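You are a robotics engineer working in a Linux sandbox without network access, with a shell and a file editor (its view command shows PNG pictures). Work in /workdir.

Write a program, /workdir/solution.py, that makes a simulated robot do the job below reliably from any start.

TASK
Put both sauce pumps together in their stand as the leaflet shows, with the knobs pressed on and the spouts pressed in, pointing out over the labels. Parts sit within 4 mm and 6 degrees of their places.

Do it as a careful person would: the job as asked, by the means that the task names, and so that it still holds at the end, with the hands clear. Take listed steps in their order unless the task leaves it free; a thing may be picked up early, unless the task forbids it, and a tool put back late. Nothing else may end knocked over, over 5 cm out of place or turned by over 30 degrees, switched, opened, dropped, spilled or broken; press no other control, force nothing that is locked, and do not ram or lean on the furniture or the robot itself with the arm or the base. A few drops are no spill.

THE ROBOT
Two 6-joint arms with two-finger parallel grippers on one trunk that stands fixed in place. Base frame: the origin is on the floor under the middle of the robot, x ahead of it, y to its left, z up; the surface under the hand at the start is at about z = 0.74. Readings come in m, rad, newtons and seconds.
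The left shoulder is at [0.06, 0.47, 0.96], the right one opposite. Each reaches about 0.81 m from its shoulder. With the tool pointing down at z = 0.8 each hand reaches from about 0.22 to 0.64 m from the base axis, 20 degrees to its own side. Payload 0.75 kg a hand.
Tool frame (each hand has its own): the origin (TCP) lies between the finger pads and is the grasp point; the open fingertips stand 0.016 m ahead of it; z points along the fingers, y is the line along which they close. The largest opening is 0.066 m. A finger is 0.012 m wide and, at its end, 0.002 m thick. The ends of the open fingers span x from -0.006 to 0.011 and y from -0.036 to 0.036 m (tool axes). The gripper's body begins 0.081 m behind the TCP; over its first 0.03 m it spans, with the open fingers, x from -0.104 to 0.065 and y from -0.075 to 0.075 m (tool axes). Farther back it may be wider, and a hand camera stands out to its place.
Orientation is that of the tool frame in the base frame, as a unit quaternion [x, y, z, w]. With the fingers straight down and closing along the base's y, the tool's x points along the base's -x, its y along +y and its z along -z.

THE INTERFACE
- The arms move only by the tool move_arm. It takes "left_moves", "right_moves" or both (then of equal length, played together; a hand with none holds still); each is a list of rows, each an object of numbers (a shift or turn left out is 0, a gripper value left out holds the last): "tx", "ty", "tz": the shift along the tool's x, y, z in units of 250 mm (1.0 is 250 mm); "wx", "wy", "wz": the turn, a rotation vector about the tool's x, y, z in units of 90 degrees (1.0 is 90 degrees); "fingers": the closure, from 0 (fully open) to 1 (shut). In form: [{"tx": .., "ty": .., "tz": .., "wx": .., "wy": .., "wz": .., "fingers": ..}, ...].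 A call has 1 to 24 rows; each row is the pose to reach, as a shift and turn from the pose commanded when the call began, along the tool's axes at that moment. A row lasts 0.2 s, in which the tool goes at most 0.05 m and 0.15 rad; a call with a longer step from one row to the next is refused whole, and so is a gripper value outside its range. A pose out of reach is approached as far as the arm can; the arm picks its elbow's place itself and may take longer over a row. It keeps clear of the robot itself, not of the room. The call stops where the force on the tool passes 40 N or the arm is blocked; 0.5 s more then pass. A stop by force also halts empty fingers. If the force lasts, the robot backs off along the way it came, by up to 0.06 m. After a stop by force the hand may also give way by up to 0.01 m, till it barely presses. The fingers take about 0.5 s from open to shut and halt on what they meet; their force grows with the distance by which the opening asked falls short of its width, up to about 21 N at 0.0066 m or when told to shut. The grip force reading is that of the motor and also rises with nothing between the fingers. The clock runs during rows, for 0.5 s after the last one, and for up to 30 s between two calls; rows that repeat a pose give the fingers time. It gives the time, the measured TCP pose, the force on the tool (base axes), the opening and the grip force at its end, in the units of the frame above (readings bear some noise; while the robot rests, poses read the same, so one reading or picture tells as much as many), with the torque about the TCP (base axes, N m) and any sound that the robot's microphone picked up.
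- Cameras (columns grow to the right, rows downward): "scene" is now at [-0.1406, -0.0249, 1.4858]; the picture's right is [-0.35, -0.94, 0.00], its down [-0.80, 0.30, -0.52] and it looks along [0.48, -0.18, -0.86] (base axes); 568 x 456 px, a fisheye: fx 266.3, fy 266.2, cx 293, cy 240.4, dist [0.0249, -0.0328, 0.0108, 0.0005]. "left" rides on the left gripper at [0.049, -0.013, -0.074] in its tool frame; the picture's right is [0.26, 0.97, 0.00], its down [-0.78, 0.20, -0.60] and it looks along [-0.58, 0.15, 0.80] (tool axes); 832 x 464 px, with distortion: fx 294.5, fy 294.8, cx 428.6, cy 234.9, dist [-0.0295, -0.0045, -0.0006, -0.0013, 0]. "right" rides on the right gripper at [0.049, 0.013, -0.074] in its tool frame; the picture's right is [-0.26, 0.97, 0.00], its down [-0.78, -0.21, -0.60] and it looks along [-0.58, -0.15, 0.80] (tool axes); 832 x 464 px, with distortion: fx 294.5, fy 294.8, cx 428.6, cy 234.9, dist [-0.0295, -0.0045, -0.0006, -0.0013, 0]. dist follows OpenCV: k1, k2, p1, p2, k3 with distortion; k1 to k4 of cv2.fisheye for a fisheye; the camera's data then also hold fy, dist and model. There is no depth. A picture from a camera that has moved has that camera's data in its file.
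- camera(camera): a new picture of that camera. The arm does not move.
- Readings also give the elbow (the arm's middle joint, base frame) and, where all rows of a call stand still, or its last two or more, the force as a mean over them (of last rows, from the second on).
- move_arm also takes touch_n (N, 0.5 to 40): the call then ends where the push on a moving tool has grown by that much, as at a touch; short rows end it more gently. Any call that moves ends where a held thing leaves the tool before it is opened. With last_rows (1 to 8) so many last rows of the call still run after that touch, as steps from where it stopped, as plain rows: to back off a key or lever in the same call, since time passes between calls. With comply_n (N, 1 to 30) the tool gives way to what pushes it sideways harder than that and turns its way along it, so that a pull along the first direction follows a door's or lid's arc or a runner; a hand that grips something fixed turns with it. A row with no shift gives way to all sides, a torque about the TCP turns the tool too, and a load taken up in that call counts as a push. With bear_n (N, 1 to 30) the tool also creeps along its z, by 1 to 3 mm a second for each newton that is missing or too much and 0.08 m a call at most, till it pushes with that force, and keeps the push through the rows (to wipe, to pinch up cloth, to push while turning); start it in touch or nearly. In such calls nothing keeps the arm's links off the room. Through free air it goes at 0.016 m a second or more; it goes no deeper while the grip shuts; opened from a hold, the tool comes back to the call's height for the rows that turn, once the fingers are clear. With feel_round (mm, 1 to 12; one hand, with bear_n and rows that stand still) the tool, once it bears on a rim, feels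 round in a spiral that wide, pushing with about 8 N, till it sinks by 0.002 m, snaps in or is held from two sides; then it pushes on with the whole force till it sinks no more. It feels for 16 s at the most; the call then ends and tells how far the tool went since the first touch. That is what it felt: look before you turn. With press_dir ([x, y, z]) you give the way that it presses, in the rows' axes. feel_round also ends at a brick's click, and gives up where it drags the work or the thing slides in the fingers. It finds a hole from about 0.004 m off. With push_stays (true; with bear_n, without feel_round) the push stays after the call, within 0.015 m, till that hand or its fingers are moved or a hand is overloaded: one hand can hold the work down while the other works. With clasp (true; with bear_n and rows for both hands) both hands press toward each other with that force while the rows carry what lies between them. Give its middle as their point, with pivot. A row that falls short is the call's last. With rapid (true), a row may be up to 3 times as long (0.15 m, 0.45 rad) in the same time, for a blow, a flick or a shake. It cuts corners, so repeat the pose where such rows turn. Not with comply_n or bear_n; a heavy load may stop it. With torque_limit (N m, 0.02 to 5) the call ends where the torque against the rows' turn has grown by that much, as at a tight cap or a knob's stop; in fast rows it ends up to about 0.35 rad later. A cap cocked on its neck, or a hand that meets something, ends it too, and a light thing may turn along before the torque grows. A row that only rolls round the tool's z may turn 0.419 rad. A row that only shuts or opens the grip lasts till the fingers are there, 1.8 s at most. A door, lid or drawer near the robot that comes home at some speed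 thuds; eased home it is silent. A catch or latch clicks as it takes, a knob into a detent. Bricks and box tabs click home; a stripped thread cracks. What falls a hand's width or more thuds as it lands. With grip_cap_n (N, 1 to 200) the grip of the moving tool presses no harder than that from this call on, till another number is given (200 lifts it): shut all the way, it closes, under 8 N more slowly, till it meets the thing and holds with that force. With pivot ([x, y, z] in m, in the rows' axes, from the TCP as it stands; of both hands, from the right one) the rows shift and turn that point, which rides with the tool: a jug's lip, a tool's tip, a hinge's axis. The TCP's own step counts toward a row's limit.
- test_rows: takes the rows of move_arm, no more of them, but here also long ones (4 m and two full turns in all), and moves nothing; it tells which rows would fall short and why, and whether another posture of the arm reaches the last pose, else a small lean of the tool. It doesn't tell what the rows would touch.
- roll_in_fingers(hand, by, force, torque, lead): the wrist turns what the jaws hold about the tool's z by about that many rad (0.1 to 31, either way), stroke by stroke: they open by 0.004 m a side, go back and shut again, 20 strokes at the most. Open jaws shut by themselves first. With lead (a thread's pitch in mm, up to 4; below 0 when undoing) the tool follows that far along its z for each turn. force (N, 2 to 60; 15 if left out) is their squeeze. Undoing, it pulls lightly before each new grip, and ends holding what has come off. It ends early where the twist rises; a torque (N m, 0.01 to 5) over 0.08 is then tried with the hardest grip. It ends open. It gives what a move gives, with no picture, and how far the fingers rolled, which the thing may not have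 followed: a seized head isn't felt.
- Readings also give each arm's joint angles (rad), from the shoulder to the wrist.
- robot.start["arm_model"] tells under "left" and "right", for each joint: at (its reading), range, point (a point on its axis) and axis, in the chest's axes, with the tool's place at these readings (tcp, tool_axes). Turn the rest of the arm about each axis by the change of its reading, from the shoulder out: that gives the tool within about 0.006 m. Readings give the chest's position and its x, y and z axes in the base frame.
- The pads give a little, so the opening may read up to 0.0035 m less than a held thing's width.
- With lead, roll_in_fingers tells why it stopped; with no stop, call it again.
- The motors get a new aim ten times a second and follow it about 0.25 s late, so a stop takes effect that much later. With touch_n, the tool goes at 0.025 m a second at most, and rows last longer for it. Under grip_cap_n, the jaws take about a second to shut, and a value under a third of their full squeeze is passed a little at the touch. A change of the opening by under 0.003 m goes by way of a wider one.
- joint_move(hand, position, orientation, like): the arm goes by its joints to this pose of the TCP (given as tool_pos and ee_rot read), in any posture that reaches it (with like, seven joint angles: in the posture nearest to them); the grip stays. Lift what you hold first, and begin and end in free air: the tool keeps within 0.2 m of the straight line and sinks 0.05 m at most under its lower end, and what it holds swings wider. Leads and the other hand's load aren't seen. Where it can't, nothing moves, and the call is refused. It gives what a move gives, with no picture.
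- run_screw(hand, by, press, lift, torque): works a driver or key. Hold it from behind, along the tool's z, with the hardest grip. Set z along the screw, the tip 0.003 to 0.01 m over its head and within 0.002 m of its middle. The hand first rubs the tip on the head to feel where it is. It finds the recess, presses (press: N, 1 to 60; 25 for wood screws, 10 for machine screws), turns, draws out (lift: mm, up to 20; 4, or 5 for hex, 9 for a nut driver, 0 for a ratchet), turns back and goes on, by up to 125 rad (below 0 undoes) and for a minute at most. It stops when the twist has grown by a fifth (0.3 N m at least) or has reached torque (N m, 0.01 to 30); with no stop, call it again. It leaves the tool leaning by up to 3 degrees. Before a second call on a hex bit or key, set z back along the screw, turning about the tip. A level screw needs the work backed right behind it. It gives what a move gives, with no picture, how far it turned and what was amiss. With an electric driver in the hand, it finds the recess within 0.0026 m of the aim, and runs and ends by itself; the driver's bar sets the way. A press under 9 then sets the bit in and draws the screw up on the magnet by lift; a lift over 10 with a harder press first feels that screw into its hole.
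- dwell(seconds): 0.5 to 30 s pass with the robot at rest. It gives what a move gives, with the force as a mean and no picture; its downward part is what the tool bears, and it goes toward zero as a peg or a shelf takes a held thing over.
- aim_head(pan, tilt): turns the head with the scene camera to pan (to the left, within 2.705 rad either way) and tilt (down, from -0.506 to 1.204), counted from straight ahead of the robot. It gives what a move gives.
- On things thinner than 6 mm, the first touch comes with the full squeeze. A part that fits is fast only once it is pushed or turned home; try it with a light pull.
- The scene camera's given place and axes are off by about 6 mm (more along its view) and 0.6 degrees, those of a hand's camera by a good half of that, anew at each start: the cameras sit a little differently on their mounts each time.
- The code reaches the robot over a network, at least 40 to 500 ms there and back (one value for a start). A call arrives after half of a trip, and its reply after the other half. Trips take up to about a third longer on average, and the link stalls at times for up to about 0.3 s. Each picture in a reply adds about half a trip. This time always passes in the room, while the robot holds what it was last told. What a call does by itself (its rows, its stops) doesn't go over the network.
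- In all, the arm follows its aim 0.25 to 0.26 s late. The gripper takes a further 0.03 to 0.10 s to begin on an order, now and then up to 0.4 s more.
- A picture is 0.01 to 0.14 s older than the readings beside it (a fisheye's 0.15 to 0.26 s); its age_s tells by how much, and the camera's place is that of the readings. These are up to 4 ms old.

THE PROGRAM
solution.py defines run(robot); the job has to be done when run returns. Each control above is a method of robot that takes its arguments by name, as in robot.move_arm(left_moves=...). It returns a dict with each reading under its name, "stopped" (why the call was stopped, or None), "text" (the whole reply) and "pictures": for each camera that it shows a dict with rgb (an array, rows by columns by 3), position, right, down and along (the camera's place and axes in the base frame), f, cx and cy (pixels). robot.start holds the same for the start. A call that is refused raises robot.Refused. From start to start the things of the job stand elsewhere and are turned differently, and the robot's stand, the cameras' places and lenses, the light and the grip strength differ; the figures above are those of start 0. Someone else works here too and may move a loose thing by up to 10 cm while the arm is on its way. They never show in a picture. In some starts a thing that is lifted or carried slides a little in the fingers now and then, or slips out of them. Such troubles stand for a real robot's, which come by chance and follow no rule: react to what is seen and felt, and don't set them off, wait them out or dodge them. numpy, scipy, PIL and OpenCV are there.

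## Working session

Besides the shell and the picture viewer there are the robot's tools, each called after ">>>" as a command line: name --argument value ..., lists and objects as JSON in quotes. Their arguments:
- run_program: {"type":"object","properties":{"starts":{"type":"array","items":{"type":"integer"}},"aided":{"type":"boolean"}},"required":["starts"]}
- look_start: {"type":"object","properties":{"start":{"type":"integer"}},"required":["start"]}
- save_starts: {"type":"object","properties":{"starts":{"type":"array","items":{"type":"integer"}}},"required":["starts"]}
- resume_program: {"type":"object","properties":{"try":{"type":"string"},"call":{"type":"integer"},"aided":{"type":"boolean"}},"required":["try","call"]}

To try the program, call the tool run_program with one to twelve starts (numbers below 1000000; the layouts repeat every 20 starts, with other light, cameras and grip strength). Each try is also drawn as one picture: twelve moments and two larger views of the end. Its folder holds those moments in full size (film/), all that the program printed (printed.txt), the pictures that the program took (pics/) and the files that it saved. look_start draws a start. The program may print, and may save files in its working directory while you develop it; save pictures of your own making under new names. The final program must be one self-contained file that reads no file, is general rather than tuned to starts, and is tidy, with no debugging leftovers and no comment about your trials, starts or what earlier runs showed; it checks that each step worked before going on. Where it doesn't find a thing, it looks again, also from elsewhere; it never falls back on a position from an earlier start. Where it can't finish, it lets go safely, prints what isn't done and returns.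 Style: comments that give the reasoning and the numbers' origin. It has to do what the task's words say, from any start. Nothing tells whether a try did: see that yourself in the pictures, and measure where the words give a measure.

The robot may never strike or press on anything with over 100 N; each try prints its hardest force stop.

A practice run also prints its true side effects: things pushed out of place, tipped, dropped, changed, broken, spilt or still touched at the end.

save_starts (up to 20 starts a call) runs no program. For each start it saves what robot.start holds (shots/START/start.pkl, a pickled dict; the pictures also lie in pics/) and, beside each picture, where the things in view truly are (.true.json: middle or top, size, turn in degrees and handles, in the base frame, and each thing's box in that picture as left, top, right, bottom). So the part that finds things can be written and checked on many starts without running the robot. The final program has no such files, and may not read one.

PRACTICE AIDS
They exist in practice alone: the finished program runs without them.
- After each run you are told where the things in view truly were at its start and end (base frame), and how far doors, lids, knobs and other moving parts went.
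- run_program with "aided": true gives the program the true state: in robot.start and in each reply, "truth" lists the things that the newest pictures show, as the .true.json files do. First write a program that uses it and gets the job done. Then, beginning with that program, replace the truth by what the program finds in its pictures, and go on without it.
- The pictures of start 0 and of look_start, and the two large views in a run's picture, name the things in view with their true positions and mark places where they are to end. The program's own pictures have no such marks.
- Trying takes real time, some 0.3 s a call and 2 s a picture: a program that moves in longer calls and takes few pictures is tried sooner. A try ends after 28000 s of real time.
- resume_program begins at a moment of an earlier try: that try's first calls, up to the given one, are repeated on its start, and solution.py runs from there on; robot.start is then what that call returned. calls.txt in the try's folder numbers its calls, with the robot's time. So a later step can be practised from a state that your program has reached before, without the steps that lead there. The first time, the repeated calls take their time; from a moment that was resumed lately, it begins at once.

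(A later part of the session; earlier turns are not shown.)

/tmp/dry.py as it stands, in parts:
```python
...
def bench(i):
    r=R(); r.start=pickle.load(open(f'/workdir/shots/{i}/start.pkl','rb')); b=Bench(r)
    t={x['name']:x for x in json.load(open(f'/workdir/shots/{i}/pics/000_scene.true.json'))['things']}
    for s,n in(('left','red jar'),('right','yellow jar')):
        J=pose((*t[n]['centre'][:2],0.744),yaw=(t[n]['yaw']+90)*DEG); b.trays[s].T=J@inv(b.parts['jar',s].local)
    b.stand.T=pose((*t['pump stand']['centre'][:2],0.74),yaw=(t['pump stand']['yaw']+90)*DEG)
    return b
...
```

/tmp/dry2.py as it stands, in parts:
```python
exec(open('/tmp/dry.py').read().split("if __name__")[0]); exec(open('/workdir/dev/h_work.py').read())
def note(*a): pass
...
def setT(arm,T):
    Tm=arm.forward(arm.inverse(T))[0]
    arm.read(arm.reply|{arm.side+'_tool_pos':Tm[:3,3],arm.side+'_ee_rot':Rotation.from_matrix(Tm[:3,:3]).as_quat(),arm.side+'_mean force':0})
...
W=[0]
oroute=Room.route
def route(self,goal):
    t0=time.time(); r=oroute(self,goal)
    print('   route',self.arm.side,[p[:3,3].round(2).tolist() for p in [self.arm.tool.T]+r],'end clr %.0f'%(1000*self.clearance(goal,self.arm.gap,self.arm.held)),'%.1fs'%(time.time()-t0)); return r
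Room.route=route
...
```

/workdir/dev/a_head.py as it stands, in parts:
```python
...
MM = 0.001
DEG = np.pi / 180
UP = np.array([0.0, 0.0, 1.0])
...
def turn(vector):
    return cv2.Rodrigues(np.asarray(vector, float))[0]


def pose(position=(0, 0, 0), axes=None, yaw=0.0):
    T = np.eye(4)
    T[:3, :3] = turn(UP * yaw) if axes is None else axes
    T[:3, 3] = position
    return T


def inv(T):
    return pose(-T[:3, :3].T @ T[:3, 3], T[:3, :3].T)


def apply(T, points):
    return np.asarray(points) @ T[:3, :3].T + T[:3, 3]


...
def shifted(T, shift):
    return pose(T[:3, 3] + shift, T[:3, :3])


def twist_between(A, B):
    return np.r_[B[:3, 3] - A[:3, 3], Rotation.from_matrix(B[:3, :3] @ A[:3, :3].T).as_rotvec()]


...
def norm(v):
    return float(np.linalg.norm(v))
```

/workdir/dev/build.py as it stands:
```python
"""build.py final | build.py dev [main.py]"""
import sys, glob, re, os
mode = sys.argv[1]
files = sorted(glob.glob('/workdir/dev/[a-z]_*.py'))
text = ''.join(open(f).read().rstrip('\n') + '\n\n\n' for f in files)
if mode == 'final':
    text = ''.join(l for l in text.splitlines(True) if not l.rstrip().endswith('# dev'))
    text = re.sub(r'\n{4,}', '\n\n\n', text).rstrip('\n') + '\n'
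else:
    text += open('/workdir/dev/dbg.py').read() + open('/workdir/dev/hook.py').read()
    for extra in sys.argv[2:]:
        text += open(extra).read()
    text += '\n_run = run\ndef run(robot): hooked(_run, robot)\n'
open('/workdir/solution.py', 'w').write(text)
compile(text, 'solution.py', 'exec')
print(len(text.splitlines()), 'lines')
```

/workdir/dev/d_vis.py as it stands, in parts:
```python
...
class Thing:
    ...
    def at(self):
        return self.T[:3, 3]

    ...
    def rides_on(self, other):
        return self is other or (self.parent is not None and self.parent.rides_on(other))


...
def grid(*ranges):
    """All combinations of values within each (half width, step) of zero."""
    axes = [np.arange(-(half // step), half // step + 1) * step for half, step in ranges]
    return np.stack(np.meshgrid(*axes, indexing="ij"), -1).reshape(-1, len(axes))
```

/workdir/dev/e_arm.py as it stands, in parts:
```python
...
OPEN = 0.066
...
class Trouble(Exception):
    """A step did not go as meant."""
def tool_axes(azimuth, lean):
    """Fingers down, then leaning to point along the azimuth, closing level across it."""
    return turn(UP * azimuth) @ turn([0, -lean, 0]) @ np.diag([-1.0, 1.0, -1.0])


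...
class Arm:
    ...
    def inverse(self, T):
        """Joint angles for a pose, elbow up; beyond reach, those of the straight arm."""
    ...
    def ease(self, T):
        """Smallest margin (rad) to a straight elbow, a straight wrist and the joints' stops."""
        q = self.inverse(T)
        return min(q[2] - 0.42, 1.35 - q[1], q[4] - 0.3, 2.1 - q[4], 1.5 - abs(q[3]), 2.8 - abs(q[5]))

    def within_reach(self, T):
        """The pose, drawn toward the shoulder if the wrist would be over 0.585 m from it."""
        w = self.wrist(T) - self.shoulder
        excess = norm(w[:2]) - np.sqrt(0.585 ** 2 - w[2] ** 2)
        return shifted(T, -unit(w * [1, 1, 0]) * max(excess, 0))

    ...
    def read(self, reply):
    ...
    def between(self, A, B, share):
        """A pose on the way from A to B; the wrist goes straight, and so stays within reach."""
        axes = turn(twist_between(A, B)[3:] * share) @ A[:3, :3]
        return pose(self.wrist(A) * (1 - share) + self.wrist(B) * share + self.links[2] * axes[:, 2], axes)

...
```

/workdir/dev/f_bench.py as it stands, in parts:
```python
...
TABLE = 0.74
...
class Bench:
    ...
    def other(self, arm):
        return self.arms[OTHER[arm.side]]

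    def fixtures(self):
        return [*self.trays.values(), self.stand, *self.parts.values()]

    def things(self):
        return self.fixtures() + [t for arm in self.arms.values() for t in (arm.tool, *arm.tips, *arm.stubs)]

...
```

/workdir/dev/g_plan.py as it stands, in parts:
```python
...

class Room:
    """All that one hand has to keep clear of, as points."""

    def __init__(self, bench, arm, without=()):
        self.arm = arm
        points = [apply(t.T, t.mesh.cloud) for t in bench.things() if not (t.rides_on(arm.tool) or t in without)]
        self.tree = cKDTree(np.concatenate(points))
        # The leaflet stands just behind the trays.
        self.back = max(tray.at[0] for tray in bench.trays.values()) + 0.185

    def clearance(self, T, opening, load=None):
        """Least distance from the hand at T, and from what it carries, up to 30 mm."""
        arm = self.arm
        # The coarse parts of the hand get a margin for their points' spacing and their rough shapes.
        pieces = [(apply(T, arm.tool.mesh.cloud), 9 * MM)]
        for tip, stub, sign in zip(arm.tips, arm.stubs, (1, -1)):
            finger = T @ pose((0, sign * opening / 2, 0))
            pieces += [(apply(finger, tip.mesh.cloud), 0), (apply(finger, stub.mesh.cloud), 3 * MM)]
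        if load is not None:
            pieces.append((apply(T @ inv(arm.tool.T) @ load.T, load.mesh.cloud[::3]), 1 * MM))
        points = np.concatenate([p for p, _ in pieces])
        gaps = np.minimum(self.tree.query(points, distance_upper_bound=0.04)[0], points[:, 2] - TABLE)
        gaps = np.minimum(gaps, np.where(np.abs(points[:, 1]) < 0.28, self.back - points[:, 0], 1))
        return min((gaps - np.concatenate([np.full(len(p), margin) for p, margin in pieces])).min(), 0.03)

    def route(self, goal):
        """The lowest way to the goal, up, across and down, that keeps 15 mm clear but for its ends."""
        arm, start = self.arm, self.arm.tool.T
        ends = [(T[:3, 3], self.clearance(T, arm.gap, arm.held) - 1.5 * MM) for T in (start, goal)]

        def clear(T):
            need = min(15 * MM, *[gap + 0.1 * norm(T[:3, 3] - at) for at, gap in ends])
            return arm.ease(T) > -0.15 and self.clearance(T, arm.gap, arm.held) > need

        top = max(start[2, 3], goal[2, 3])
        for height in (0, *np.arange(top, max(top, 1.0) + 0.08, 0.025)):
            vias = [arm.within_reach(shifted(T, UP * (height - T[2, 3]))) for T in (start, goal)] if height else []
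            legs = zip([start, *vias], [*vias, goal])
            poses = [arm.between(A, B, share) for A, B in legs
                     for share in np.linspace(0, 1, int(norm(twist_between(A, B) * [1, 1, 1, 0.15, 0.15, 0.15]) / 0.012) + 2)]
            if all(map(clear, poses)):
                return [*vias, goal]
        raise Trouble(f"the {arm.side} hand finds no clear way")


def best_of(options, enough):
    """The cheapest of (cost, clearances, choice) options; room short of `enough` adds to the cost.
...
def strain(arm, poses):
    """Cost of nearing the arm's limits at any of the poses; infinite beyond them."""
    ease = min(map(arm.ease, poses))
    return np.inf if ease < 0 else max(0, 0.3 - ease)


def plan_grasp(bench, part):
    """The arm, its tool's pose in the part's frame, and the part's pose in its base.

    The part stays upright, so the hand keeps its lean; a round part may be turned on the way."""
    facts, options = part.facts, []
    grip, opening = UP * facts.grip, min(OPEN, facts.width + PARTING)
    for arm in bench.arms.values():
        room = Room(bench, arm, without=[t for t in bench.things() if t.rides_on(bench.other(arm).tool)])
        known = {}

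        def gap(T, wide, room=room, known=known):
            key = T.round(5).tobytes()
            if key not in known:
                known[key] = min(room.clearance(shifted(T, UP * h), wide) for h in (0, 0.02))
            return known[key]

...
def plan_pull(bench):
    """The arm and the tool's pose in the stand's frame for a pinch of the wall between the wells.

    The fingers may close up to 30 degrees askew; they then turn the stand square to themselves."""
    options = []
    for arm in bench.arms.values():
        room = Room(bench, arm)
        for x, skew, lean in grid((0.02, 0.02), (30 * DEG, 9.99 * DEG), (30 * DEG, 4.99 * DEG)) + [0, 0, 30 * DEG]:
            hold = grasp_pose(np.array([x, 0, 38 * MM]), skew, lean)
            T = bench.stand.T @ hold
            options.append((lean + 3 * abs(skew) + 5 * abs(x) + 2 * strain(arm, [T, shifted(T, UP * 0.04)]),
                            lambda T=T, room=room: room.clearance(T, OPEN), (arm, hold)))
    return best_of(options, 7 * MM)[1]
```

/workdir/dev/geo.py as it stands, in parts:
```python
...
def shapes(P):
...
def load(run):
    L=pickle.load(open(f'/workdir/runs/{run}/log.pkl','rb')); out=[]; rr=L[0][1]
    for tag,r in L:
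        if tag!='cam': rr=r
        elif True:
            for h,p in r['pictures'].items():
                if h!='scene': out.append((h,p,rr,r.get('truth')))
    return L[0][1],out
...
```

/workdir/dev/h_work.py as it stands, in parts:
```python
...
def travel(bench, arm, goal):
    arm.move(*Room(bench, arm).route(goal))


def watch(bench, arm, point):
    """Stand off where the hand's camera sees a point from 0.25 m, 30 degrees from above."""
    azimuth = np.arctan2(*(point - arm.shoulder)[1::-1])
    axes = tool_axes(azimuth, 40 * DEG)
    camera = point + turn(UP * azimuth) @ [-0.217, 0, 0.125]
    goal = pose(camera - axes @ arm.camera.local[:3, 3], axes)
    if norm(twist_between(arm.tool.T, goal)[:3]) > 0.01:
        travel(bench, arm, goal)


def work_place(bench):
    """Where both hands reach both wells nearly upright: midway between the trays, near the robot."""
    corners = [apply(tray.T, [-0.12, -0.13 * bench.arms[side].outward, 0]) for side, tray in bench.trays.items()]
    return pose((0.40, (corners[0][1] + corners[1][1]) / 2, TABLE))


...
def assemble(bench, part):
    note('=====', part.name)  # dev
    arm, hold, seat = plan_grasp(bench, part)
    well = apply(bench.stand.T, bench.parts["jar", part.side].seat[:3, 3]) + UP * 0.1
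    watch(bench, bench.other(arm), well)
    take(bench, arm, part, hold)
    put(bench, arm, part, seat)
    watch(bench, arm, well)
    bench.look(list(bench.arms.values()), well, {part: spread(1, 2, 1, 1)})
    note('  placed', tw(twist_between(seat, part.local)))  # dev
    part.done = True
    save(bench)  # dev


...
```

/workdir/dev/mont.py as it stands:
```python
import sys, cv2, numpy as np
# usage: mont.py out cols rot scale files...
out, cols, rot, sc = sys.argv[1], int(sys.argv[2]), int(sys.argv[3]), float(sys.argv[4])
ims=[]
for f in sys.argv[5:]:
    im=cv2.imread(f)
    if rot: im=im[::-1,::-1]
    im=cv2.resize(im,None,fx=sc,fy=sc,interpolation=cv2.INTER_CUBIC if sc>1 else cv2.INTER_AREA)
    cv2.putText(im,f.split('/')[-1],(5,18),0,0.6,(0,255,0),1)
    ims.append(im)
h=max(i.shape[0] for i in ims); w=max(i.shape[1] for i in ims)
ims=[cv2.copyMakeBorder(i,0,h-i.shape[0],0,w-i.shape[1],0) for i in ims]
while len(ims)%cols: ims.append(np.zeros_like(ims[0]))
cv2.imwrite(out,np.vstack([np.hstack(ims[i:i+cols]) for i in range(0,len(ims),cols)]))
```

```bash
cd /workdir; cat > /tmp/d3.py <<'EOF'
exec(open('/tmp/dry2.py').read().split("for i in map")[0])
def route(self,goal):
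    try: return oroute(self,goal)
    except Trouble:
        arm=self.arm; start=arm.tool.T
        for height in (0.92,0.97,1.02):
            vias = [arm.within_reach(shifted(T, UP * (height - T[2, 3]))) for T in (start, goal)]
            for A,B in zip([start,*vias],[*vias,goal]):
                for s in np.linspace(0,1,8):
                    T=arm.between(A,B,s); print(height,T[:3,3],'%.2f %.1f %.1f'%(arm.ease(T),1000*self.clearance(T,arm.gap,arm.held),1000*self.clearance(T,arm.gap)))
        raise
Room.route=route
b=bench(0); b.stand.T=work_place(b)
for a in b.arms.values(): setT(a,pose((0.36,0.25*a.outward-0.05,0.99),tool_axes(0,0)))
for part in b.parts.values():
    W[0]=part.facts.width; print(part.name); assemble(b,part)
EOF
export OMP_NUM_THREADS=1; python /tmp/d3.py 2>&1 | head -60
```

```text
jar of the red pump
0.92 [0.66 0.3  0.87] 0.30 5.7 5.7
0.92 [0.66 0.3  0.88] 0.28 5.7 5.7
0.92 [0.66 0.3  0.88] 0.27 5.7 5.7
0.92 [0.66 0.3  0.89] 0.26 5.7 5.7
0.92 [0.66 0.3  0.9 ] 0.24 5.7 5.7
0.92 [0.66 0.3  0.91] 0.23 5.7 5.7
0.92 [0.66 0.3  0.91] 0.21 5.7 5.7
0.92 [0.66 0.3  0.92] 0.19 5.7 5.7
0.92 [0.66 0.3  0.92] 0.19 5.7 5.7
0.92 [0.62 0.26 0.92] 0.37 2.8 30.0
0.92 [0.59 0.21 0.92] 0.48 30.0 30.0
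0.92 [0.55 0.17 0.92] 0.54 30.0 30.0
0.92 [0.51 0.13 0.92] 0.54 30.0 30.0
0.92 [0.47 0.09 0.92] 0.53 30.0 30.0
0.92 [0.44 0.04 0.92] 0.46 30.0 30.0
0.92 [0.4  0.   0.92] 0.34 27.3 27.3
0.92 [0.4  0.   0.92] 0.34 27.3 27.3
0.92 [0.4  0.   0.92] 0.34 27.1 27.1
0.92 [0.4  0.   0.92] 0.35 27.1 27.1
0.92 [0.4  0.   0.91] 0.35 27.1 27.1
0.92 [0.4  0.   0.91] 0.36 27.3 27.3
0.92 [0.4  0.   0.91] 0.36 27.5 27.5
0.92 [0.4  0.   0.91] 0.36 26.1 27.4
0.92 [0.4  0.   0.91] 0.37 24.3 27.3
0.97 [0.66 0.3  0.87] 0.30 5.7 5.7
0.97 [0.66 0.3  0.88] 0.28 6.8 6.8
0.97 [0.66 0.3  0.9 ] 0.26 7.9 7.9
0.97 [0.66 0.3  0.91] 0.24 9.1 9.1
0.97 [0.66 0.3  0.93] 0.22 10.2 10.2
0.97 [0.66 0.3  0.94] 0.19 11.3 11.3
0.97 [0.65 0.3  0.96] 0.15 12.4 12.4
0.97 [0.65 0.3  0.97] 0.11 13.5 13.5
0.97 [0.65 0.3  0.97] 0.11 13.5 13.5
0.97 [0.62 0.26 0.97] 0.30 30.0 30.0
0.97 [0.58 0.22 0.97] 0.40 30.0 30.0
0.97 [0.54 0.17 0.97] 0.46 30.0 30.0
0.97 [0.51 0.13 0.97] 0.47 30.0 30.0
0.97 [0.47 0.09 0.97] 0.43 30.0 30.0
0.97 [0.44 0.04 0.97] 0.34 30.0 30.0
0.97 [0.4  0.   0.97] 0.19 4.0 4.0
0.97 [0.4  0.   0.97] 0.19 4.0 4.0
0.97 [0.4  0.   0.96] 0.22 11.3 11.3
0.97 [0.4  0.   0.95] 0.25 17.8 17.8
0.97 [0.4  0.   0.94] 0.28 24.8 24.8
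0.97 [0.4  0.   0.93] 0.30 27.4 27.4
0.97 [0.4  0.   0.92] 0.33 27.1 27.1
0.97 [0.4  0.   0.92] 0.35 27.1 27.1
0.97 [0.4  0.   0.91] 0.37 24.3 27.3
1.02 [0.66 0.3  0.87] 0.30 5.7 5.7
1.02 [0.66 0.3  0.89] 0.30 9.6 9.6
1.02 [0.65 0.3  0.91] 0.29 13.5 13.5
1.02 [0.65 0.3  0.93] 0.27 17.5 17.5
1.02 [0.64 0.31 0.96] 0.25 21.4 21.4
1.02 [0.64 0.31 0.98] 0.21 25.3 25.3
1.02 [0.64 0.31 1.  ] 0.17 29.2 29.2
1.02 [0.63 0.31 1.02] 0.11 30.0 30.0
1.02 [0.63 0.31 1.02] 0.11 30.0 30.0
1.02 [0.6  0.27 1.02] 0.28 30.0 30.0
1.02 [0.56 0.22 1.02] 0.37 30.0 30.0
```

```bash
cd /workdir; python - <<'EOF'
p='/workdir/dev/g_plan.py'; s=open(p).read()
s=s.replace('''        # The leaflet stands just behind the trays.
        self.back = max(tray.at[0] for tray in bench.trays.values()) + 0.185
''','''        # The leaflet, 0.43 m wide, stands in the middle, just behind the trays.
        x, y, _ = np.transpose([tray.at for tray in bench.trays.values()])
        self.back, self.middle = x.max() + 0.19, y.mean()
''')
s=s.replace("np.abs(points[:, 1]) < 0.28","np.abs(points[:, 1] - self.middle) < 0.25")
open(p,'w').write(s)
p='/workdir/dev/h_work.py'; s=open(p).read()
s=s.replace("from 0.25 m, 30 degrees from above","from 0.27 m, 25 degrees from above").replace("tool_axes(azimuth, 40 * DEG)","tool_axes(azimuth, 48 * DEG)").replace("[-0.217, 0, 0.125]","[-0.245, 0, 0.114]")
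open(p,'w').write(s)
p='/tmp/dry2.py'; s=open(p).read()
s=s.replace("'%.1fs'%(time","'ease %.2f'%self.arm.ease(goal),'%.1fs'%(time")
open(p,'w').write(s)
EOF
export OMP_NUM_THREADS=1; python /tmp/dry2.py 0
```

```text
[ 0.4  -0.05  0.74]
jar of the red pumpTraceback (most recent call last):
  File "/tmp/dry2.py", line 25, in <module>
    W[0]=part.facts.width; print(part.name); assemble(b,part)
                                             ~~~~~~~~^^^^^^^^
  File "<string>", line 143, in assemble
  File "<string>", line 16, in watch
  File "<string>", line 6, in travel
  File "/tmp/dry2.py", line 18, in route
    t0=time.time(); r=oroute(self,goal)
                      ~~~~~~^^^^^^^^^^^
  File "<string>", line 62, in route
Trouble: the right hand finds no clear way
```

```bash
cd /workdir; cat > /tmp/d4.py <<'EOF'
exec(open('/tmp/dry2.py').read().split("for i in map")[0])
b=bench(0); b.stand.T=work_place(b)
for s,arm in b.arms.items():
  for wy in (0,-0.1):
    point=np.array([0.4,wy,0.85])
    for lean,dist,dep,daz in ((48,.27,25,0),(40,.27,28,0),(35,.27,28,0),(35,.29,30,0),(40,.27,28,25),(45,.27,25,25),(40,.27,28,-25)):
        azimuth = np.arctan2(*(point - arm.shoulder)[1::-1])-arm.outward*daz*DEG
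        axes = tool_axes(azimuth, lean * DEG)
        camera = point + turn(UP * azimuth) @ [-dist*np.cos(dep*DEG), 0, dist*np.sin(dep*DEG)]
        goal = pose(camera - axes @ arm.camera.local[:3, 3], axes)
        print(s,wy,lean,dist,dep,daz,goal[:3,3],arm.inverse(goal),'%.2f'%arm.ease(goal))
EOF
python /tmp/d4.py
```

```text
left 0 48 0.27 25 0 [0.32 0.13 0.95] [-0.9   0.12  2.1  -0.37  0.1   0.4 ] -0.20
left 0 40 0.27 28 0 [0.32 0.13 0.95] [-0.9   0.15  1.98 -0.09  0.32  0.12] 0.02
left 0 35 0.27 28 0 [0.32 0.13 0.94] [-0.9   0.17  1.94 -0.06  0.42  0.09] 0.12
left 0 35 0.29 30 0 [0.31 0.14 0.96] [-0.9   0.1   1.95 -0.05  0.48  0.08] 0.18
left 0 40 0.27 28 25 [0.38 0.15 0.95] [-0.57  0.31  1.77 -0.8   0.71  1.35] 0.41
left 0 45 0.27 25 25 [0.38 0.16 0.95] [-0.53  0.31  1.84 -1.01  0.68  1.57] 0.38
left 0 40 0.27 28 -25 [0.27 0.09 0.95] [-1.27  0.26  1.84  0.81  0.66 -1.32] 0.36
left -0.1 48 0.27 25 0 [0.33 0.04 0.95] [-1.    0.36  1.79 -0.17  0.16  0.19] -0.14
left -0.1 40 0.27 28 0 [0.33 0.04 0.95] [-1.    0.39  1.66 -0.06  0.39  0.08] 0.09
left -0.1 35 0.27 28 0 [0.33 0.04 0.94] [-1.    0.42  1.61 -0.04  0.5   0.06] 0.20
left -0.1 35 0.29 30 0 [0.32 0.05 0.96] [-1.    0.36  1.63 -0.04  0.54  0.06] 0.24
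left -0.1 40 0.27 28 25 [0.4  0.05 0.95] [-0.73  0.54  1.43 -0.7   0.74  1.17] 0.44
left -0.1 45 0.27 25 25 [0.4  0.06 0.95] [-0.7   0.53  1.52 -0.89  0.68  1.37] 0.38
left -0.1 40 0.27 28 -25 [ 0.28 -0.    0.95] [-1.29  0.49  1.51  0.7   0.69 -1.15] 0.39
right 0 48 0.27 25 0 [ 0.32 -0.14  0.95] [ 0.9   0.11  2.1   0.35  0.1  -0.37] -0.20
right 0 40 0.27 28 0 [ 0.32 -0.13  0.95] [ 0.9   0.14  1.98  0.09  0.32 -0.11] 0.02
right 0 35 0.27 28 0 [ 0.32 -0.13  0.95] [ 0.9   0.17  1.94  0.06  0.43 -0.09] 0.13
right 0 35 0.29 30 0 [ 0.31 -0.14  0.96] [ 0.9   0.1   1.95  0.05  0.49 -0.08] 0.19
right 0 40 0.27 28 25 [ 0.38 -0.15  0.95] [ 0.57  0.31  1.77  0.8   0.71 -1.34] 0.41
right 0 45 0.27 25 25 [ 0.38 -0.16  0.95] [ 0.53  0.3   1.84  1.    0.68 -1.56] 0.38
right 0 40 0.27 28 -25 [ 0.27 -0.09  0.95] [ 1.27  0.25  1.84 -0.8   0.67  1.31] 0.37
right -0.1 48 0.27 25 0 [ 0.3  -0.22  0.95] [ 0.76 -0.15  2.35  0.44  0.11 -0.48] -0.19
right -0.1 40 0.27 28 0 [ 0.31 -0.22  0.95] [ 0.77 -0.11  2.24  0.12  0.32 -0.16] 0.02
right -0.1 35 0.27 28 0 [ 0.3  -0.22  0.95] [ 0.77 -0.08  2.2   0.08  0.41 -0.12] 0.11
right -0.1 35 0.29 30 0 [ 0.29 -0.23  0.96] [ 0.77 -0.16  2.2   0.07  0.5  -0.11] 0.20
right -0.1 40 0.27 28 25 [ 0.37 -0.25  0.95] [ 0.35  0.1   2.03  0.86  0.74 -1.49] 0.44
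right -0.1 45 0.27 25 25 [ 0.36 -0.26  0.95] [ 0.3   0.1   2.1   1.05  0.74 -1.7 ] 0.44
right -0.1 40 0.27 28 -25 [ 0.26 -0.17  0.95] [ 1.25  0.03  2.1  -0.85  0.7   1.45] 0.40
```

```bash
cd /workdir; python - <<'EOF'
p='/workdir/dev/g_plan.py'; s=open(p).read()
i=s.index("class Room:"); j=s.index("    def route(")
s=s[:i]+'''def outline(arm, T, opening, load=None):
    """Points on a hand at the pose T and on what it carries, and the margin that each needs."""
    # The coarse parts of the hand get a margin for their points' spacing and their rough shapes.
    pieces = [(apply(T, arm.tool.mesh.cloud), 9 * MM)]
    for tip, stub, sign in zip(arm.tips, arm.stubs, (1, -1)):
        finger = T @ pose((0, sign * opening / 2, 0))
        pieces += [(apply(finger, tip.mesh.cloud), 0), (apply(finger, stub.mesh.cloud), 3 * MM)]
    if load is not None:
        pieces.append((apply(T @ inv(arm.tool.T) @ load.T, load.mesh.cloud[::3]), 1 * MM))
    return np.concatenate([p for p, _ in pieces]), np.concatenate([np.full(len(p), m) for p, m in pieces])


class Room:
    """All that one hand has to keep clear of, as points.

    The other hand counts where it is, or else at the poses given for it."""

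    def __init__(self, bench, arm, other_poses=None):
        self.arm, other = arm, bench.other(arm)
        points = [apply(t.T, t.mesh.cloud) for t in bench.fixtures() if not t.rides_on(arm.tool)]
        points += [outline(other, T, other.gap)[0] for T in ([other.tool.T] if other_poses is None else other_poses)]
        self.tree = cKDTree(np.concatenate(points))
        # The leaflet, 0.43 m wide, stands in the middle, just behind the trays.
        x, y, _ = np.transpose([tray.at for tray in bench.trays.values()])
        self.back, self.middle = x.max() + 0.19, y.mean()

    def clearance(self, T, opening, load=None):
        """Least distance from the hand at T, and from what it carries, up to 30 mm."""
        points, margins = outline(self.arm, T, opening, load)
        gaps = np.minimum(self.tree.query(points, distance_upper_bound=0.04)[0], points[:, 2] - TABLE)
        gaps = np.minimum(gaps, np.where(np.abs(points[:, 1] - self.middle) < 0.25, self.back - points[:, 0], 1))
        return min((gaps - margins).min(), 0.03)

'''+s[j:]
s=s.replace("room = Room(bench, arm, without=[t for t in bench.things() if t.rides_on(bench.other(arm).tool)])","room = Room(bench, arm, other_poses=[])")
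s=s.replace('''        room = Room(bench, arm)
        for x, skew''','''        room = Room(bench, arm, other_poses=[])
        for x, skew''')
s+='''

def plan_watch(bench, arm, point, other_poses):
    """A pose, clear of the other hand, from which the camera sees a point 28 degrees from above."""
    room, options = Room(bench, arm, other_poses), []
    toward = np.arctan2(*(point - arm.shoulder)[1::-1])
    for aside, lean, distance in grid((24 * DEG, 11.9 * DEG), (5 * DEG, 4.9 * DEG), (0.06, 0.0149)) + [0, 40 * DEG, 0.3]:
        axes = tool_axes(toward + aside, lean)
        camera = point + turn(UP * (toward + aside)) @ [-0.88, 0, 0.47] * distance
        T = pose(camera - axes @ arm.camera.local[:3, 3], axes)
        options.append((5 * distance + 0.2 * abs(aside) + strain(arm, [T]),
                        lambda T=T: room.clearance(T, OPEN) - 0.015, T))
    best = best_of(options, 0.015)[1]
    if best is None:
        raise Trouble(f"the {arm.side} hand finds no place to watch from")
    return best
'''
open(p,'w').write(s)
p='/workdir/dev/h_work.py'; s=open(p).read()
i=s.index("def watch("); j=s.index("def work_place")
s=s[:i]+'''def watch(bench, arm, point, other_poses=None):
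    """Stand off where the hand's camera sees a point."""
    goal = plan_watch(bench, arm, point, other_poses)
    if norm(twist_between(arm.tool.T, goal)[:3]) > 0.01:
        travel(bench, arm, goal)


'''+s[j:]
s=s.replace('''    watch(bench, bench.other(arm), well)
    take''','''    seated = part.base.T @ seat @ hold
    rises = np.linspace(part.facts.release, part.facts.mouth + 0.05, 4) - seat[2, 3]
    watch(bench, bench.other(arm), well, [arm.tool.T] + [shifted(seated, UP * rise) for rise in rises])
    take''')
open(p,'w').write(s)
EOF
export OMP_NUM_THREADS=1; python /tmp/dry2.py 0
```

```text
[ 0.4  -0.05  0.74]
jar of the red pump
   route right [[0.36, -0.3, 0.99], [0.39, -0.13, 0.94]] end clr 30 ease 0.32 0.9s
   route left [[0.36, 0.2, 0.99], [0.65, 0.3, 0.89]] end clr 30 ease 0.34 1.9s
   route left [[0.66, 0.3, 0.87], [0.66, 0.3, 0.96], [0.4, 0.0, 0.96], [0.4, 0.0, 0.91]] end clr 24 ease 0.37 11.1s
   route left [[0.4, -0.0, 0.88], [0.39, 0.13, 0.93]] end clr 30 ease 0.36 1.1s
jar of the yellow pump
   route left [[0.39, 0.13, 0.93], [0.4, 0.03, 0.94]] end clr 30 ease 0.35 0.5s
   route right [[0.39, -0.13, 0.94], [0.65, -0.4, 0.9]] end clr 30 ease 0.35 2.5s
   route right [[0.66, -0.4, 0.87], [0.66, -0.4, 0.96], [0.4, -0.1, 0.96], [0.4, -0.1, 0.91]] end clr 24 ease 0.69 11.0s
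   route right [[0.4, -0.1, 0.88], [0.29, -0.16, 0.93]] end clr 30 ease 0.31 0.3s
barrel of the red pump
   route right [[0.29, -0.16, 0.93], [0.39, -0.13, 0.94]] end clr 30 ease 0.32 0.4s
   route left [[0.4, 0.03, 0.94], [0.67, 0.23, 0.89]] end clr 30 ease 0.32 2.1s
   route left [[0.68, 0.23, 0.87], [0.67, 0.23, 0.96], [0.4, 0.0, 0.96], [0.4, 0.0, 0.96]] end clr 27 ease 0.59 6.4s
   route left [[0.4, 0.0, 0.88], [0.39, 0.13, 0.93]] end clr 30 ease 0.36 0.5s
barrel of the yellow pump
   route left [[0.39, 0.13, 0.93], [0.4, 0.03, 0.94]] end clr 30 ease 0.35 0.5s
   route right [[0.39, -0.13, 0.94], [0.67, -0.33, 0.89]] end clr 30 ease 0.45 2.3s
   route right [[0.68, -0.33, 0.87], [0.68, -0.33, 0.96], [0.4, -0.1, 0.96], [0.4, -0.1, 0.96]] end clr 27 ease 0.66 6.5s
   route right [[0.4, -0.1, 0.88], [0.29, -0.16, 0.93]] end clr 30 ease 0.31 0.5s
ball of the red pump
   route right [[0.29, -0.16, 0.93], [0.3, -0.08, 0.94]] end clr 30 ease 0.29 0.0s
   route left [[0.4, 0.03, 0.94], [0.46, 0.15, 0.83]] end clr 30 ease 0.56 0.8s
   route left [[0.47, 0.15, 0.81], [0.47, 0.15, 0.89], [0.4, -0.0, 0.89], [0.4, -0.0, 0.89]] end clr 27 ease 0.35 2.0s
   route left [[0.4, -0.0, 0.9], [0.39, 0.13, 0.93]] end clr 30 ease 0.36 0.5s
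ball of the yellow pump
   route left [[0.39, 0.13, 0.93], [0.4, 0.03, 0.94]] end clr 30 ease 0.35 0.3s
   route right [[0.3, -0.08, 0.94], [0.3, -0.08, 0.94], [0.47, -0.25, 0.94], [0.47, -0.25, 0.83]] end clr 30 ease 0.61 1.1s
   route right [[0.47, -0.25, 0.81], [0.47, -0.25, 0.89], [0.4, -0.1, 0.89], [0.4, -0.1, 0.89]] end clr 27 ease 0.55 1.7s
   route right [[0.4, -0.1, 0.9], [0.29, -0.16, 0.93]] end clr 30 ease 0.31 0.3s
spring of the red pump
   route right [[0.29, -0.16, 0.93], [0.39, -0.13, 0.94]] end clr 30 ease 0.32 0.3s
   route left [[0.4, 0.03, 0.94], [0.54, 0.15, 0.84]] end clr 30 ease 0.37 1.8s
   route left [[0.54, 0.15, 0.82], [0.54, 0.15, 0.9], [0.4, -0.0, 0.9], [0.4, -0.0, 0.9]] end clr 25 ease 0.31 3.4s
   route left [[0.4, -0.0, 0.9], [0.39, 0.13, 0.93]] end clr 30 ease 0.36 0.7s
spring of the yellow pump
   route left [[0.39, 0.13, 0.93], [0.31, -0.02, 0.94]] end clr 30 ease 0.30 0.4s
   route right [[0.39, -0.13, 0.94], [0.54, -0.25, 0.84]] end clr 30 ease 0.40 1.6s
   route right [[0.54, -0.25, 0.82], [0.54, -0.25, 0.9], [0.4, -0.1, 0.9], [0.4, -0.1, 0.9]] end clr 25 ease 0.57 3.4s
   route right [[0.4, -0.1, 0.9], [0.39, -0.11, 1.08], [0.29, -0.16, 1.08], [0.29, -0.16, 0.93]] end clr 30 ease 0.31 4.4s
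piston of the red pump
   route left [[0.31, -0.02, 0.94], [0.39, 0.12, 0.94]] end clr 30 ease 0.31 0.4s
   route right [[0.29, -0.16, 0.93], [0.66, -0.25, 0.87]] end clr 30 ease 0.39 1.6s
   route right [[0.67, -0.25, 0.85], [0.67, -0.25, 0.94], [0.4, -0.0, 0.94], [0.4, -0.0, 0.94]] end clr 24 ease 0.47 4.0s
   route right [[0.4, -0.0, 0.91], [0.29, -0.08, 0.93]] end clr 30 ease 0.32 0.3s
piston of the yellow pump
   route right [[0.29, -0.08, 0.93], [0.37, -0.22, 0.94]] end clr 30 ease 0.34 0.3s
   route left [[0.39, 0.12, 0.94], [0.66, 0.16, 0.87]] end clr 30 ease 0.29 2.2s
   route left [[0.67, 0.15, 0.85], [0.67, 0.16, 0.94], [0.4, -0.1, 0.94], [0.4, -0.1, 0.94]] end clr 24 ease 0.32 4.5s
   route left [[0.4, -0.1, 0.91], [0.37, 0.03, 0.93]] end clr 30 ease 0.28 0.5s
lid of the red pump
   route right [[0.37, -0.22, 0.94], [0.39, -0.13, 0.94]] end clr 30 ease 0.32 0.3s
   route left [[0.37, 0.03, 0.93], [0.51, 0.3, 0.84]] end clr 30 ease 0.43 2.3s
   route left [[0.52, 0.3, 0.81], [0.52, 0.3, 0.94], [0.4, -0.0, 0.94], [0.4, -0.0, 0.94]] end clr 24 ease 0.39 6.8s
   route left [[0.4, -0.0, 0.91], [0.39, 0.13, 0.93]] end clr 30 ease 0.36 0.6s
lid of the yellow pump
   route left [[0.39, 0.13, 0.93], [0.3, -0.01, 0.95]] end clr 30 ease 0.31 0.3s
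   route right [[0.39, -0.13, 0.94], [0.52, -0.4, 0.84]] end clr 30 ease 0.62 2.4s
   route right [[0.52, -0.4, 0.81], [0.52, -0.4, 0.94], [0.4, -0.1, 0.94], [0.4, -0.1, 0.94]] end clr 24 ease 0.55 6.5s
   route right [[0.4, -0.1, 0.91], [0.29, -0.16, 0.93]] end clr 30 ease 0.31 0.5s
spout of the red pump
   route right [[0.29, -0.16, 0.93], [0.39, -0.13, 0.94]] end clr 30 ease 0.32 0.3s
   route left [[0.3, -0.01, 0.95], [0.59, 0.22, 0.84]] end clr 30 ease 0.36 1.6s
   route left [[0.6, 0.22, 0.81], [0.6, 0.22, 0.94], [0.37, -0.0, 0.94], [0.37, -0.0, 0.91]] end clr 23 ease 0.48 7.3s
   route left [[0.37, -0.0, 0.92], [0.37, -0.0, 0.93], [0.39, 0.13, 0.93], [0.39, 0.13, 0.93]] end clr 30 ease 0.36 0.8s
spout of the yellow pump
   route left [[0.39, 0.13, 0.93], [0.4, 0.03, 0.94]] end clr 30 ease 0.35 0.4s
   route right [[0.39, -0.13, 0.94], [0.6, -0.32, 0.84]] end clr 30 ease 0.42 2.2s
   route right [[0.6, -0.32, 0.81], [0.6, -0.32, 0.94], [0.37, -0.1, 0.94], [0.37, -0.1, 0.91]] end clr 23 ease 0.75 8.9s
   route right [[0.37, -0.1, 0.92], [0.37, -0.1, 0.93], [0.29, -0.16, 0.93], [0.29, -0.16, 0.93]] end clr 30 ease 0.31 0.4s
knob of the red pump
   route left [[0.4, 0.03, 0.94], [0.29, 0.08, 0.95]] end clr 30 ease 0.29 0.3s
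   route right [[0.29, -0.16, 0.93], [0.47, -0.32, 0.83]] end clr 30 ease 0.43 1.0s
   route right [[0.48, -0.32, 0.81], [0.48, -0.32, 0.93], [0.4, 0.0, 0.93], [0.4, 0.0, 0.93]] end clr 24 ease 0.23 4.8s
   route right [[0.4, 0.0, 0.94], [0.39, -0.13, 0.94]] end clr 30 ease 0.32 1.1s
knob of the yellow pump
   route right [[0.39, -0.13, 0.94], [0.37, -0.22, 0.94]] end clr 30 ease 0.34 0.3s
   route left [[0.29, 0.08, 0.95], [0.46, 0.21, 0.83]] end clr 30 ease 0.39 0.6s
   route left [[0.47, 0.22, 0.81], [0.47, 0.22, 0.93], [0.4, -0.1, 0.93], [0.4, -0.1, 0.93]] end clr 23 ease 0.29 4.3s
   route left [[0.4, -0.1, 0.94], [0.4, 0.03, 0.94]] end clr 30 ease 0.35 0.8s
```

```bash
cd /workdir; python - <<'EOF'
p='/workdir/dev/g_plan.py'; s=open(p).read()
s=s.replace('''    def clearance(self, T, opening, load=None):
        """Least distance from the hand at T, and from what it carries, up to 30 mm."""
        points, margins = outline(self.arm, T, opening, load)
        gaps = np.minimum(self.tree.query(points, distance_upper_bound=0.04)[0], points[:, 2] - TABLE)
''','''    def clearance(self, T, opening, load=None, most=0.016):
        """Least distance from the hand at T, and from what it carries, up to `most`."""
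        points, margins = outline(self.arm, T, opening, load)
        gaps = np.minimum(self.tree.query(points, distance_upper_bound=most + 9 * MM)[0], points[:, 2] - TABLE)
''')
s=s.replace("return min((gaps - margins).min(), 0.03)","return min((gaps - margins).min(), most)")
s=s.replace("room.clearance(T, OPEN) - 0.015","room.clearance(T, OPEN, most=0.03) - 0.015")
s=s.replace("load.mesh.cloud[::3]","load.mesh.cloud[::len(load.mesh.cloud) // 700 + 1]")
s=s.replace("self.tree = cKDTree(np.concatenate(points))","self.tree = cKDTree(np.concatenate(points), balanced_tree=False, compact_nodes=False)")
s=s.replace("            if all(map(clear, poses)):","            if all(map(clear, poses[2::4] + poses[::4] + poses[1::2])):  # a few all along the way first")
open(p,'w').write(s)
EOF
export OMP_NUM_THREADS=1; time python /tmp/dry2.py 0 | grep -c route; python dev/build.py dev
```

```text
64
1301 lines
real	0m26.295s
user	0m25.121s
sys	0m1.065s
```

>>> run_program --starts '[0,1]' --aided true

```text
start 0: the program ran to its end; ended at 53 s after 22 calls; force stops 0; side effects: pumps stand is still touched; picture: runs/008_start0/film.png
truly, at the start (base frame, m): pump stand middle [0.525, -0.061, 0.765], turned -106.0 degrees; red jar middle [0.66, 0.3, 0.791], turned -90.0 degrees; pump barrel middle [0.685, 0.225, 0.788], turned -90.0 degrees; valve ball middle [0.465, 0.15, 0.762], turned -90.0 degrees; pump spring middle [0.54, 0.15, 0.762], turned -90.0 degrees; red piston middle [0.675, -0.25, 0.784], turned -90.0 degrees; pump lid middle [0.515, 0.3, 0.756], turned -90.0 degrees; yellow jar middle [0.66, -0.4, 0.791], turned -90.0 degrees; pump barrel middle [0.685, -0.325, 0.788], turned -90.0 degrees; valve ball middle [0.465, -0.25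, 0.762], turned -90.0 degrees; pump spring middle [0.54, -0.25, 0.762], turned -90.0 degrees; yellow piston middle [0.675, 0.15, 0.784], turned -90.0 degrees; pump lid middle [0.515, -0.4, 0.756], turned -90.0 degrees; pump spout middle [0.579, 0.218, 0.77], turned -90.0 degrees; red knob middle [0.475, -0.318, 0.756], turned -90.0 degrees; pump spout middle [0.579, -0.318, 0.77], turned -90.0 degrees
truly, at the end (base frame, m): pump stand middle [0.496, -0.057, 0.765], turned -100.0 degrees; red jar middle [0.66, 0.3, 0.791], turned -90.0 degrees; pump barrel middle [0.685, 0.225, 0.788], turned -90.0 degrees; valve ball middle [0.465, 0.15, 0.762], turned -90.0 degrees; pump spring middle [0.54, 0.15, 0.762], turned -90.0 degrees; pump lid middle [0.515, 0.3, 0.756], turned -90.0 degrees; yellow jar middle [0.66, -0.4, 0.791], turned -90.0 degrees; pump barrel middle [0.685, -0.325, 0.788], turned -90.0 degrees; valve ball middle [0.465, -0.25, 0.762], turned -90.0 degrees; yellow piston middle [0.675, 0.15, 0.784], turned -90.0 degrees; pump lid middle [0.515, -0.4, 0.756], turned -90.0 degrees; pump spout middle [0.579, 0.218, 0.77], turned -90.0 degrees; red knob middle [0.475, -0.318, 0.756], turned -90.0 degrees; pump spout middle [0.579, -0.318, 0.77], turned -90.0 degrees; yellow knob middle [0.475, 0.218, 0.756], turned -90.0 degrees; sauce pump set parts tray middle [0.575, -0.33, 0.762], turned -90.0 degrees
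[14 t=36 r=56] stand off [-105.09   11.71    0.     -0.      0.     16.56]
[16 t=45 r=67]     right hand                 [ 1.6   0.1  -1.1  -0.35  0.27 -0.45] sd [0.38 0.28 0.15 0.05 0.08 0.06] [  0.62 559.05]
[16 t=45 r=67]     stand                      [ 1.17  0.09 -0.    0.    0.   -0.18] sd [0.33 0.22 0.01 0.01 0.01 0.11] [  0.68 251.7 ]
[18 t=47 r=72]     right hand                 [-0.22  0.09  0.4  -0.09  0.42  0.07] sd [0.07 0.11 0.09 0.05 0.06 0.05] [  0.58 403.45]
[19 t=50 r=75] at pinch [-0.69  2.2   5.08  0.25 -0.13  0.14]
[20 t=51 r=77] gap 0.0419
[21 t=52 r=79]   pull [-91.34  11.52   1.7    0.04  -0.07  14.11] [21.7, 2.9, 5.0] [123.58  19.7   17.37  38.78  19.91 -27.93]
Traceback (most recent call last):
  File "solution.py", line 1296, in hooked
    try: f(r)
         ~^^^
  File "solution.py", line 1210, in run
    pull_stand(bench)
    ~~~~~~~~~~^^^^^^^
  File "solution.py", line 1102, in pull_stand
    arm.aim([arm.joints_for(target, arm.rest) + lead] * 2)
    ~~~~~~~^^^^^^^^^^^^^^^^^^^^^^^^^^^^^^^^^^^^^^^^^^^^^^^
  File "solution.py", line 713, in aim
    raise Trouble(self.reply["stopped"])
<run_path>.Trouble: stopped in row 2 (right hand): the arm was blocked; the commanded pose is now the measured one

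[22 t=53 r=81] cpu 21

start 1: the program ran to its end; ended at 56 s after 26 calls; force stops 0; side effects: pumps stand is still touched; picture: runs/008_start1/film.png
truly, at the start (base frame, m): pump stand middle [0.546, -0.052, 0.765], turned -85.0 degrees; red jar middle [0.645, 0.307, 0.791], turned -87.0 degrees; pump barrel middle [0.674, 0.234, 0.788], turned -87.0 degrees; valve ball middle [0.459, 0.146, 0.762], turned -87.0 degrees; pump spring middle [0.534, 0.151, 0.762], turned -87.0 degrees; red piston middle [0.661, -0.256, 0.784], turned -89.0 degrees; pump lid middle [0.5, 0.299, 0.756], turned -87.0 degrees; yellow jar middle [0.65, -0.407, 0.791], turned -89.0 degrees; pump barrel middle [0.673, -0.331, 0.788], turned -89.0 degrees; valve ball middle [0.451, -0.261, 0.762], turned -89.0 degrees; pump spring middle [0.526, -0.259, 0.762], turned -89.0 degrees; yellow piston middle [0.669, 0.159, 0.784], turned -87.0 degrees; pump lid middle [0.505, -0.41, 0.756], turned -89.0 degrees; pump spout middle [0.569, 0.221, 0.77], turned -87.0 degrees; red knob middle [0.463, -0.329, 0.756], turned -89.0 degrees; pump spout middle [0.567, -0.326, 0.77], turned -89.0 degrees
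truly, at the end (base frame, m): pump stand middle [0.442, -0.056, 0.765], turned -91.0 degrees; red jar middle [0.645, 0.307, 0.791], turned -87.0 degrees; pump barrel middle [0.674, 0.234, 0.788], turned -87.0 degrees; valve ball middle [0.459, 0.146, 0.762], turned -87.0 degrees; pump spring middle [0.534, 0.151, 0.762], turned -87.0 degrees; red piston middle [0.661, -0.256, 0.784], turned -89.0 degrees; pump lid middle [0.5, 0.299, 0.756], turned -87.0 degrees; yellow jar middle [0.65, -0.407, 0.791], turned -89.0 degrees; pump barrel middle [0.673, -0.331, 0.788], turned -89.0 degrees; valve ball middle [0.451, -0.261, 0.762], turned -89.0 degrees; yellow piston middle [0.669, 0.159, 0.784], turned -87.0 degrees; pump lid middle [0.505, -0.41, 0.756], turned -89.0 degrees; pump spout middle [0.569, 0.221, 0.77], turned -87.0 degrees; red knob middle [0.463, -0.329, 0.756], turned -89.0 degrees; pump spout middle [0.567, -0.326, 0.77], turned -89.0 degrees; yellow knob middle [0.465, 0.215, 0.756], turned -87.0 degrees
[14 t=36 r=56] stand off [-145.02   -6.47    0.      0.      0.     -4.92]
[16 t=44 r=67]     right hand                 [ 4.47  1.5   2.19  0.1   0.37 -0.01] sd [0.64 0.47 0.18 0.11 0.12 0.17] [  0.77 384.05]
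[16 t=44 r=67]     stand                      [ 2.64 -0.39 -0.   -0.    0.    0.11] sd [0.64 0.29 0.01 0.01 0.01 0.21] [  0.8  216.15]
[18 t=46 r=71]     right hand                 [-0.19  0.01 -0.25  0.18 -0.28 -0.03] sd [0.11 0.15 0.09 0.07 0.11 0.08] [  0.57 217.5 ]
[19 t=49 r=74] at pinch [ 1.38 -1.13 -0.22 -0.58 -0.32  0.44]
[20 t=50 r=75] gap 0.0417
[21 t=51 r=78]   pull [-129.24    0.56    0.84    0.02    0.3     0.01] [19.5, 4.0, 5.8] [95.45 20.09 22.87 35.86 24.13 -4.97]
[22 t=52 r=80]   pull [-110.04    3.32    1.71    0.23    0.11    0.61] [21.6, 3.3, 6.7] [99.31 19.38 22.32 35.67 18.18 -9.77]
[23 t=53 r=82]   pull [-92.03   4.88   2.46   0.23  -0.1    1.03] [20.3, 3.1, 5.8] [107.17  20.73  18.19  34.2   15.25 -18.79]
[24 t=54 r=84]   pull [-75.98   4.69   3.2    0.25  -0.29   0.73] [20.6, 1.8, 4.7] [118.37  19.54  18.98  30.6   13.66 -17.63]
[25 t=55 r=85]   pull [-59.82   4.69   3.89   0.3   -0.25   0.9 ] [21.1, 0.6, 7.0] [127.69  18.77  17.51  33.77  12.44 -26.03]
Traceback (most recent call last):
  File "solution.py", line 1296, in hooked
    try: f(r)
         ~^^^
  File "solution.py", line 1210, in run
    pull_stand(bench)
    ~~~~~~~~~~^^^^^^^
  File "solution.py", line 1102, in pull_stand
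    arm.aim([arm.joints_for(target, arm.rest) + lead] * 2)
    ~~~~~~~^^^^^^^^^^^^^^^^^^^^^^^^^^^^^^^^^^^^^^^^^^^^^^^
  File "solution.py", line 713, in aim
    raise Trouble(self.reply["stopped"])
<run_path>.Trouble: stopped in row 2 (right hand): the arm was blocked; the commanded pose is now the measured one

[26 t=56 r=88] cpu 21
```

```bash
cd /workdir; python /tmp/a.py 008_start0 008_start1 | grep " r "; python dev/mont.py m1.png 2 0 0.7 runs/008_start0/o001[68]*.jpg
```

```text
2 r joint [ 0.   -0.02  1.83  0.    1.35  0.01] [ -4.2  -18.07   1.55  -0.12  -5.47  -6.18] [ 0.2  -0.03  0.96  0.09  0.53 -0.03]
10 r move_ [0.39 0.37 1.44 0.   1.34 0.39] [  5.63  -5.79 -13.04  -2.1    0.7    7.84] [-0.06 -0.19 -0.94  0.03 -0.48 -0.  ]
12 r move_ [ 0.77  0.51  1.29 -0.11  1.23  0.5 ] [  4.68  -5.46 -16.38  -4.27  -0.68   3.78] [-0.23 -0.23 -1.29 -0.2  -0.85  0.01]
14 r move_ [ 0.46  0.18  1.62 -0.07  1.31  0.47] [ -0.48 -21.08  -2.65  -1.55   7.89   0.5 ] [-0.26 -0.    1.38 -0.07  1.07  0.01]
15 r move_ [ 0.83  1.21  0.41 -0.22  1.44  1.15] [  4.17   0.44 -33.02  -6.29   9.75  -0.84] [ 0.7  -0.75 -1.69  0.03 -1.71 -0.  ]
17 r move_ [ 0.82  1.29  0.42 -0.23  1.34  1.15] [ -1.09 -15.3   -8.9   -1.2    1.35  -0.2 ] [ 0.02 -1.16 -1.43 -0.09 -1.01 -0.01]
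19 r move_ [ 0.83  1.29  0.47 -0.23  1.27  1.17] [  1.44 -10.07  -2.34  -2.47  -5.72   0.8 ] [ 0.2   0.66  0.36  0.06  0.01 -0.02]
20 r move_ [ 0.83  1.29  0.47 -0.23  1.27  1.17] [  1.9  -11.76  -0.79   3.71 -11.72  -3.58] [ 0.12  4.28  1.96  0.31 -0.36 -0.06]
21 r move_ [ 0.84  1.22  0.61 -0.23  1.19  1.16] [122.27  -7.11   7.69  37.88  17.47 -29.61] [ 8.15  5.75  6.04  2.99  3.02 -0.27]
22 r move_ [ 0.87  1.17  0.72 -0.23  1.14  1.11] [130.39 -11.38  15.81  33.6    4.16 -25.73] [-0.04 -2.13 -2.92 -0.11 -1.72  0.21]
2 r joint [ 0.   -0.02  1.83 -0.    1.35  0.  ] [ -2.8  -17.24   0.07   1.98  -2.84  -3.25] [-0.04  0.13  0.88 -0.1   0.39 -0.01]
10 r move_ [0.38 0.4  1.39 0.01 1.36 0.37] [  5.49  -6.86 -10.27  -4.59  -2.15   8.28] [ 0.13 -0.2  -1.21  0.1  -0.66  0.01]
12 r move_ [ 0.82  0.5   1.31 -0.09  1.23  0.56] [  2.45  -0.45 -20.05  -2.24   2.72  -0.08] [-0.18 -0.12 -1.19 -0.19 -0.88 -0.04]
14 r move_ [ 0.45  0.12  1.69 -0.05  1.32  0.46] [ -3.22 -23.08  -1.13   3.59   4.44   1.71] [-0.22 -0.13  1.13 -0.04  0.93  0.03]
15 r move_ [ 0.86  1.02  0.8  -0.38  1.02  0.94] [  2.79  -8.56 -10.28  -6.44  -1.86  -3.1 ] [ 0.25 -0.28 -1.23 -0.1  -0.91 -0.01]
17 r move_ [ 0.84  1.11  0.79 -0.4   0.92  0.94] [ -2.38  -8.83 -10.86 -11.98  -8.19  -0.21] [-0.39 -0.22 -1.2  -0.27 -0.97 -0.01]
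19 r move_ [ 0.84  1.17  0.79 -0.43  0.88  0.96] [ -2.04 -11.43  -7.76  -2.9  -10.83   6.03] [ 0.18  0.11 -0.96 -0.09 -0.93 -0.  ]
20 r move_ [ 0.84  1.17  0.79 -0.43  0.87  0.97] [ -2.93 -12.39  -7.27  -0.32  -5.12   2.6 ] [ 0.    1.64 -0.21  0.01 -0.87  0.02]
21 r move_ [ 0.87  1.13  0.88 -0.49  0.87  1.12] [96.44 -6.11 23.27 35.98 18.69 -2.03] [ 6.17  6.7   7.16  2.36  2.96 -0.08]
22 r move_ [ 0.89  1.08  0.97 -0.51  0.85  1.18] [100.38  -6.42  21.86  35.71  13.17  -6.84] [ 7.65  7.02  7.53  2.96  2.44 -0.15]
23 r move_ [ 0.92  1.04  1.05 -0.53  0.83  1.24] [108.33  -4.8   17.11  34.13  10.55 -15.82] [ 7.32  6.07  6.81  2.67  1.98 -0.2 ]
24 r move_ [ 0.94  1.01  1.11 -0.54  0.81  1.27] [119.61  -5.79  17.42  30.43   9.21 -14.58] [ 7.89  5.36  6.33  2.69  1.79 -0.18]
25 r move_ [ 0.97  0.99  1.17 -0.56  0.8   1.32] [129.04  -6.4   15.55  33.49   8.22 -22.89] [ 8.66  6.4   6.71  2.8   1.44 -0.29]
26 r move_ [ 1.01  0.96  1.22 -0.57  0.79  1.37] [123.44  -5.75  15.23  32.08   2.04 -36.2 ] [-1.87  0.87 -2.71 -0.87 -1.64 -0.06]
```

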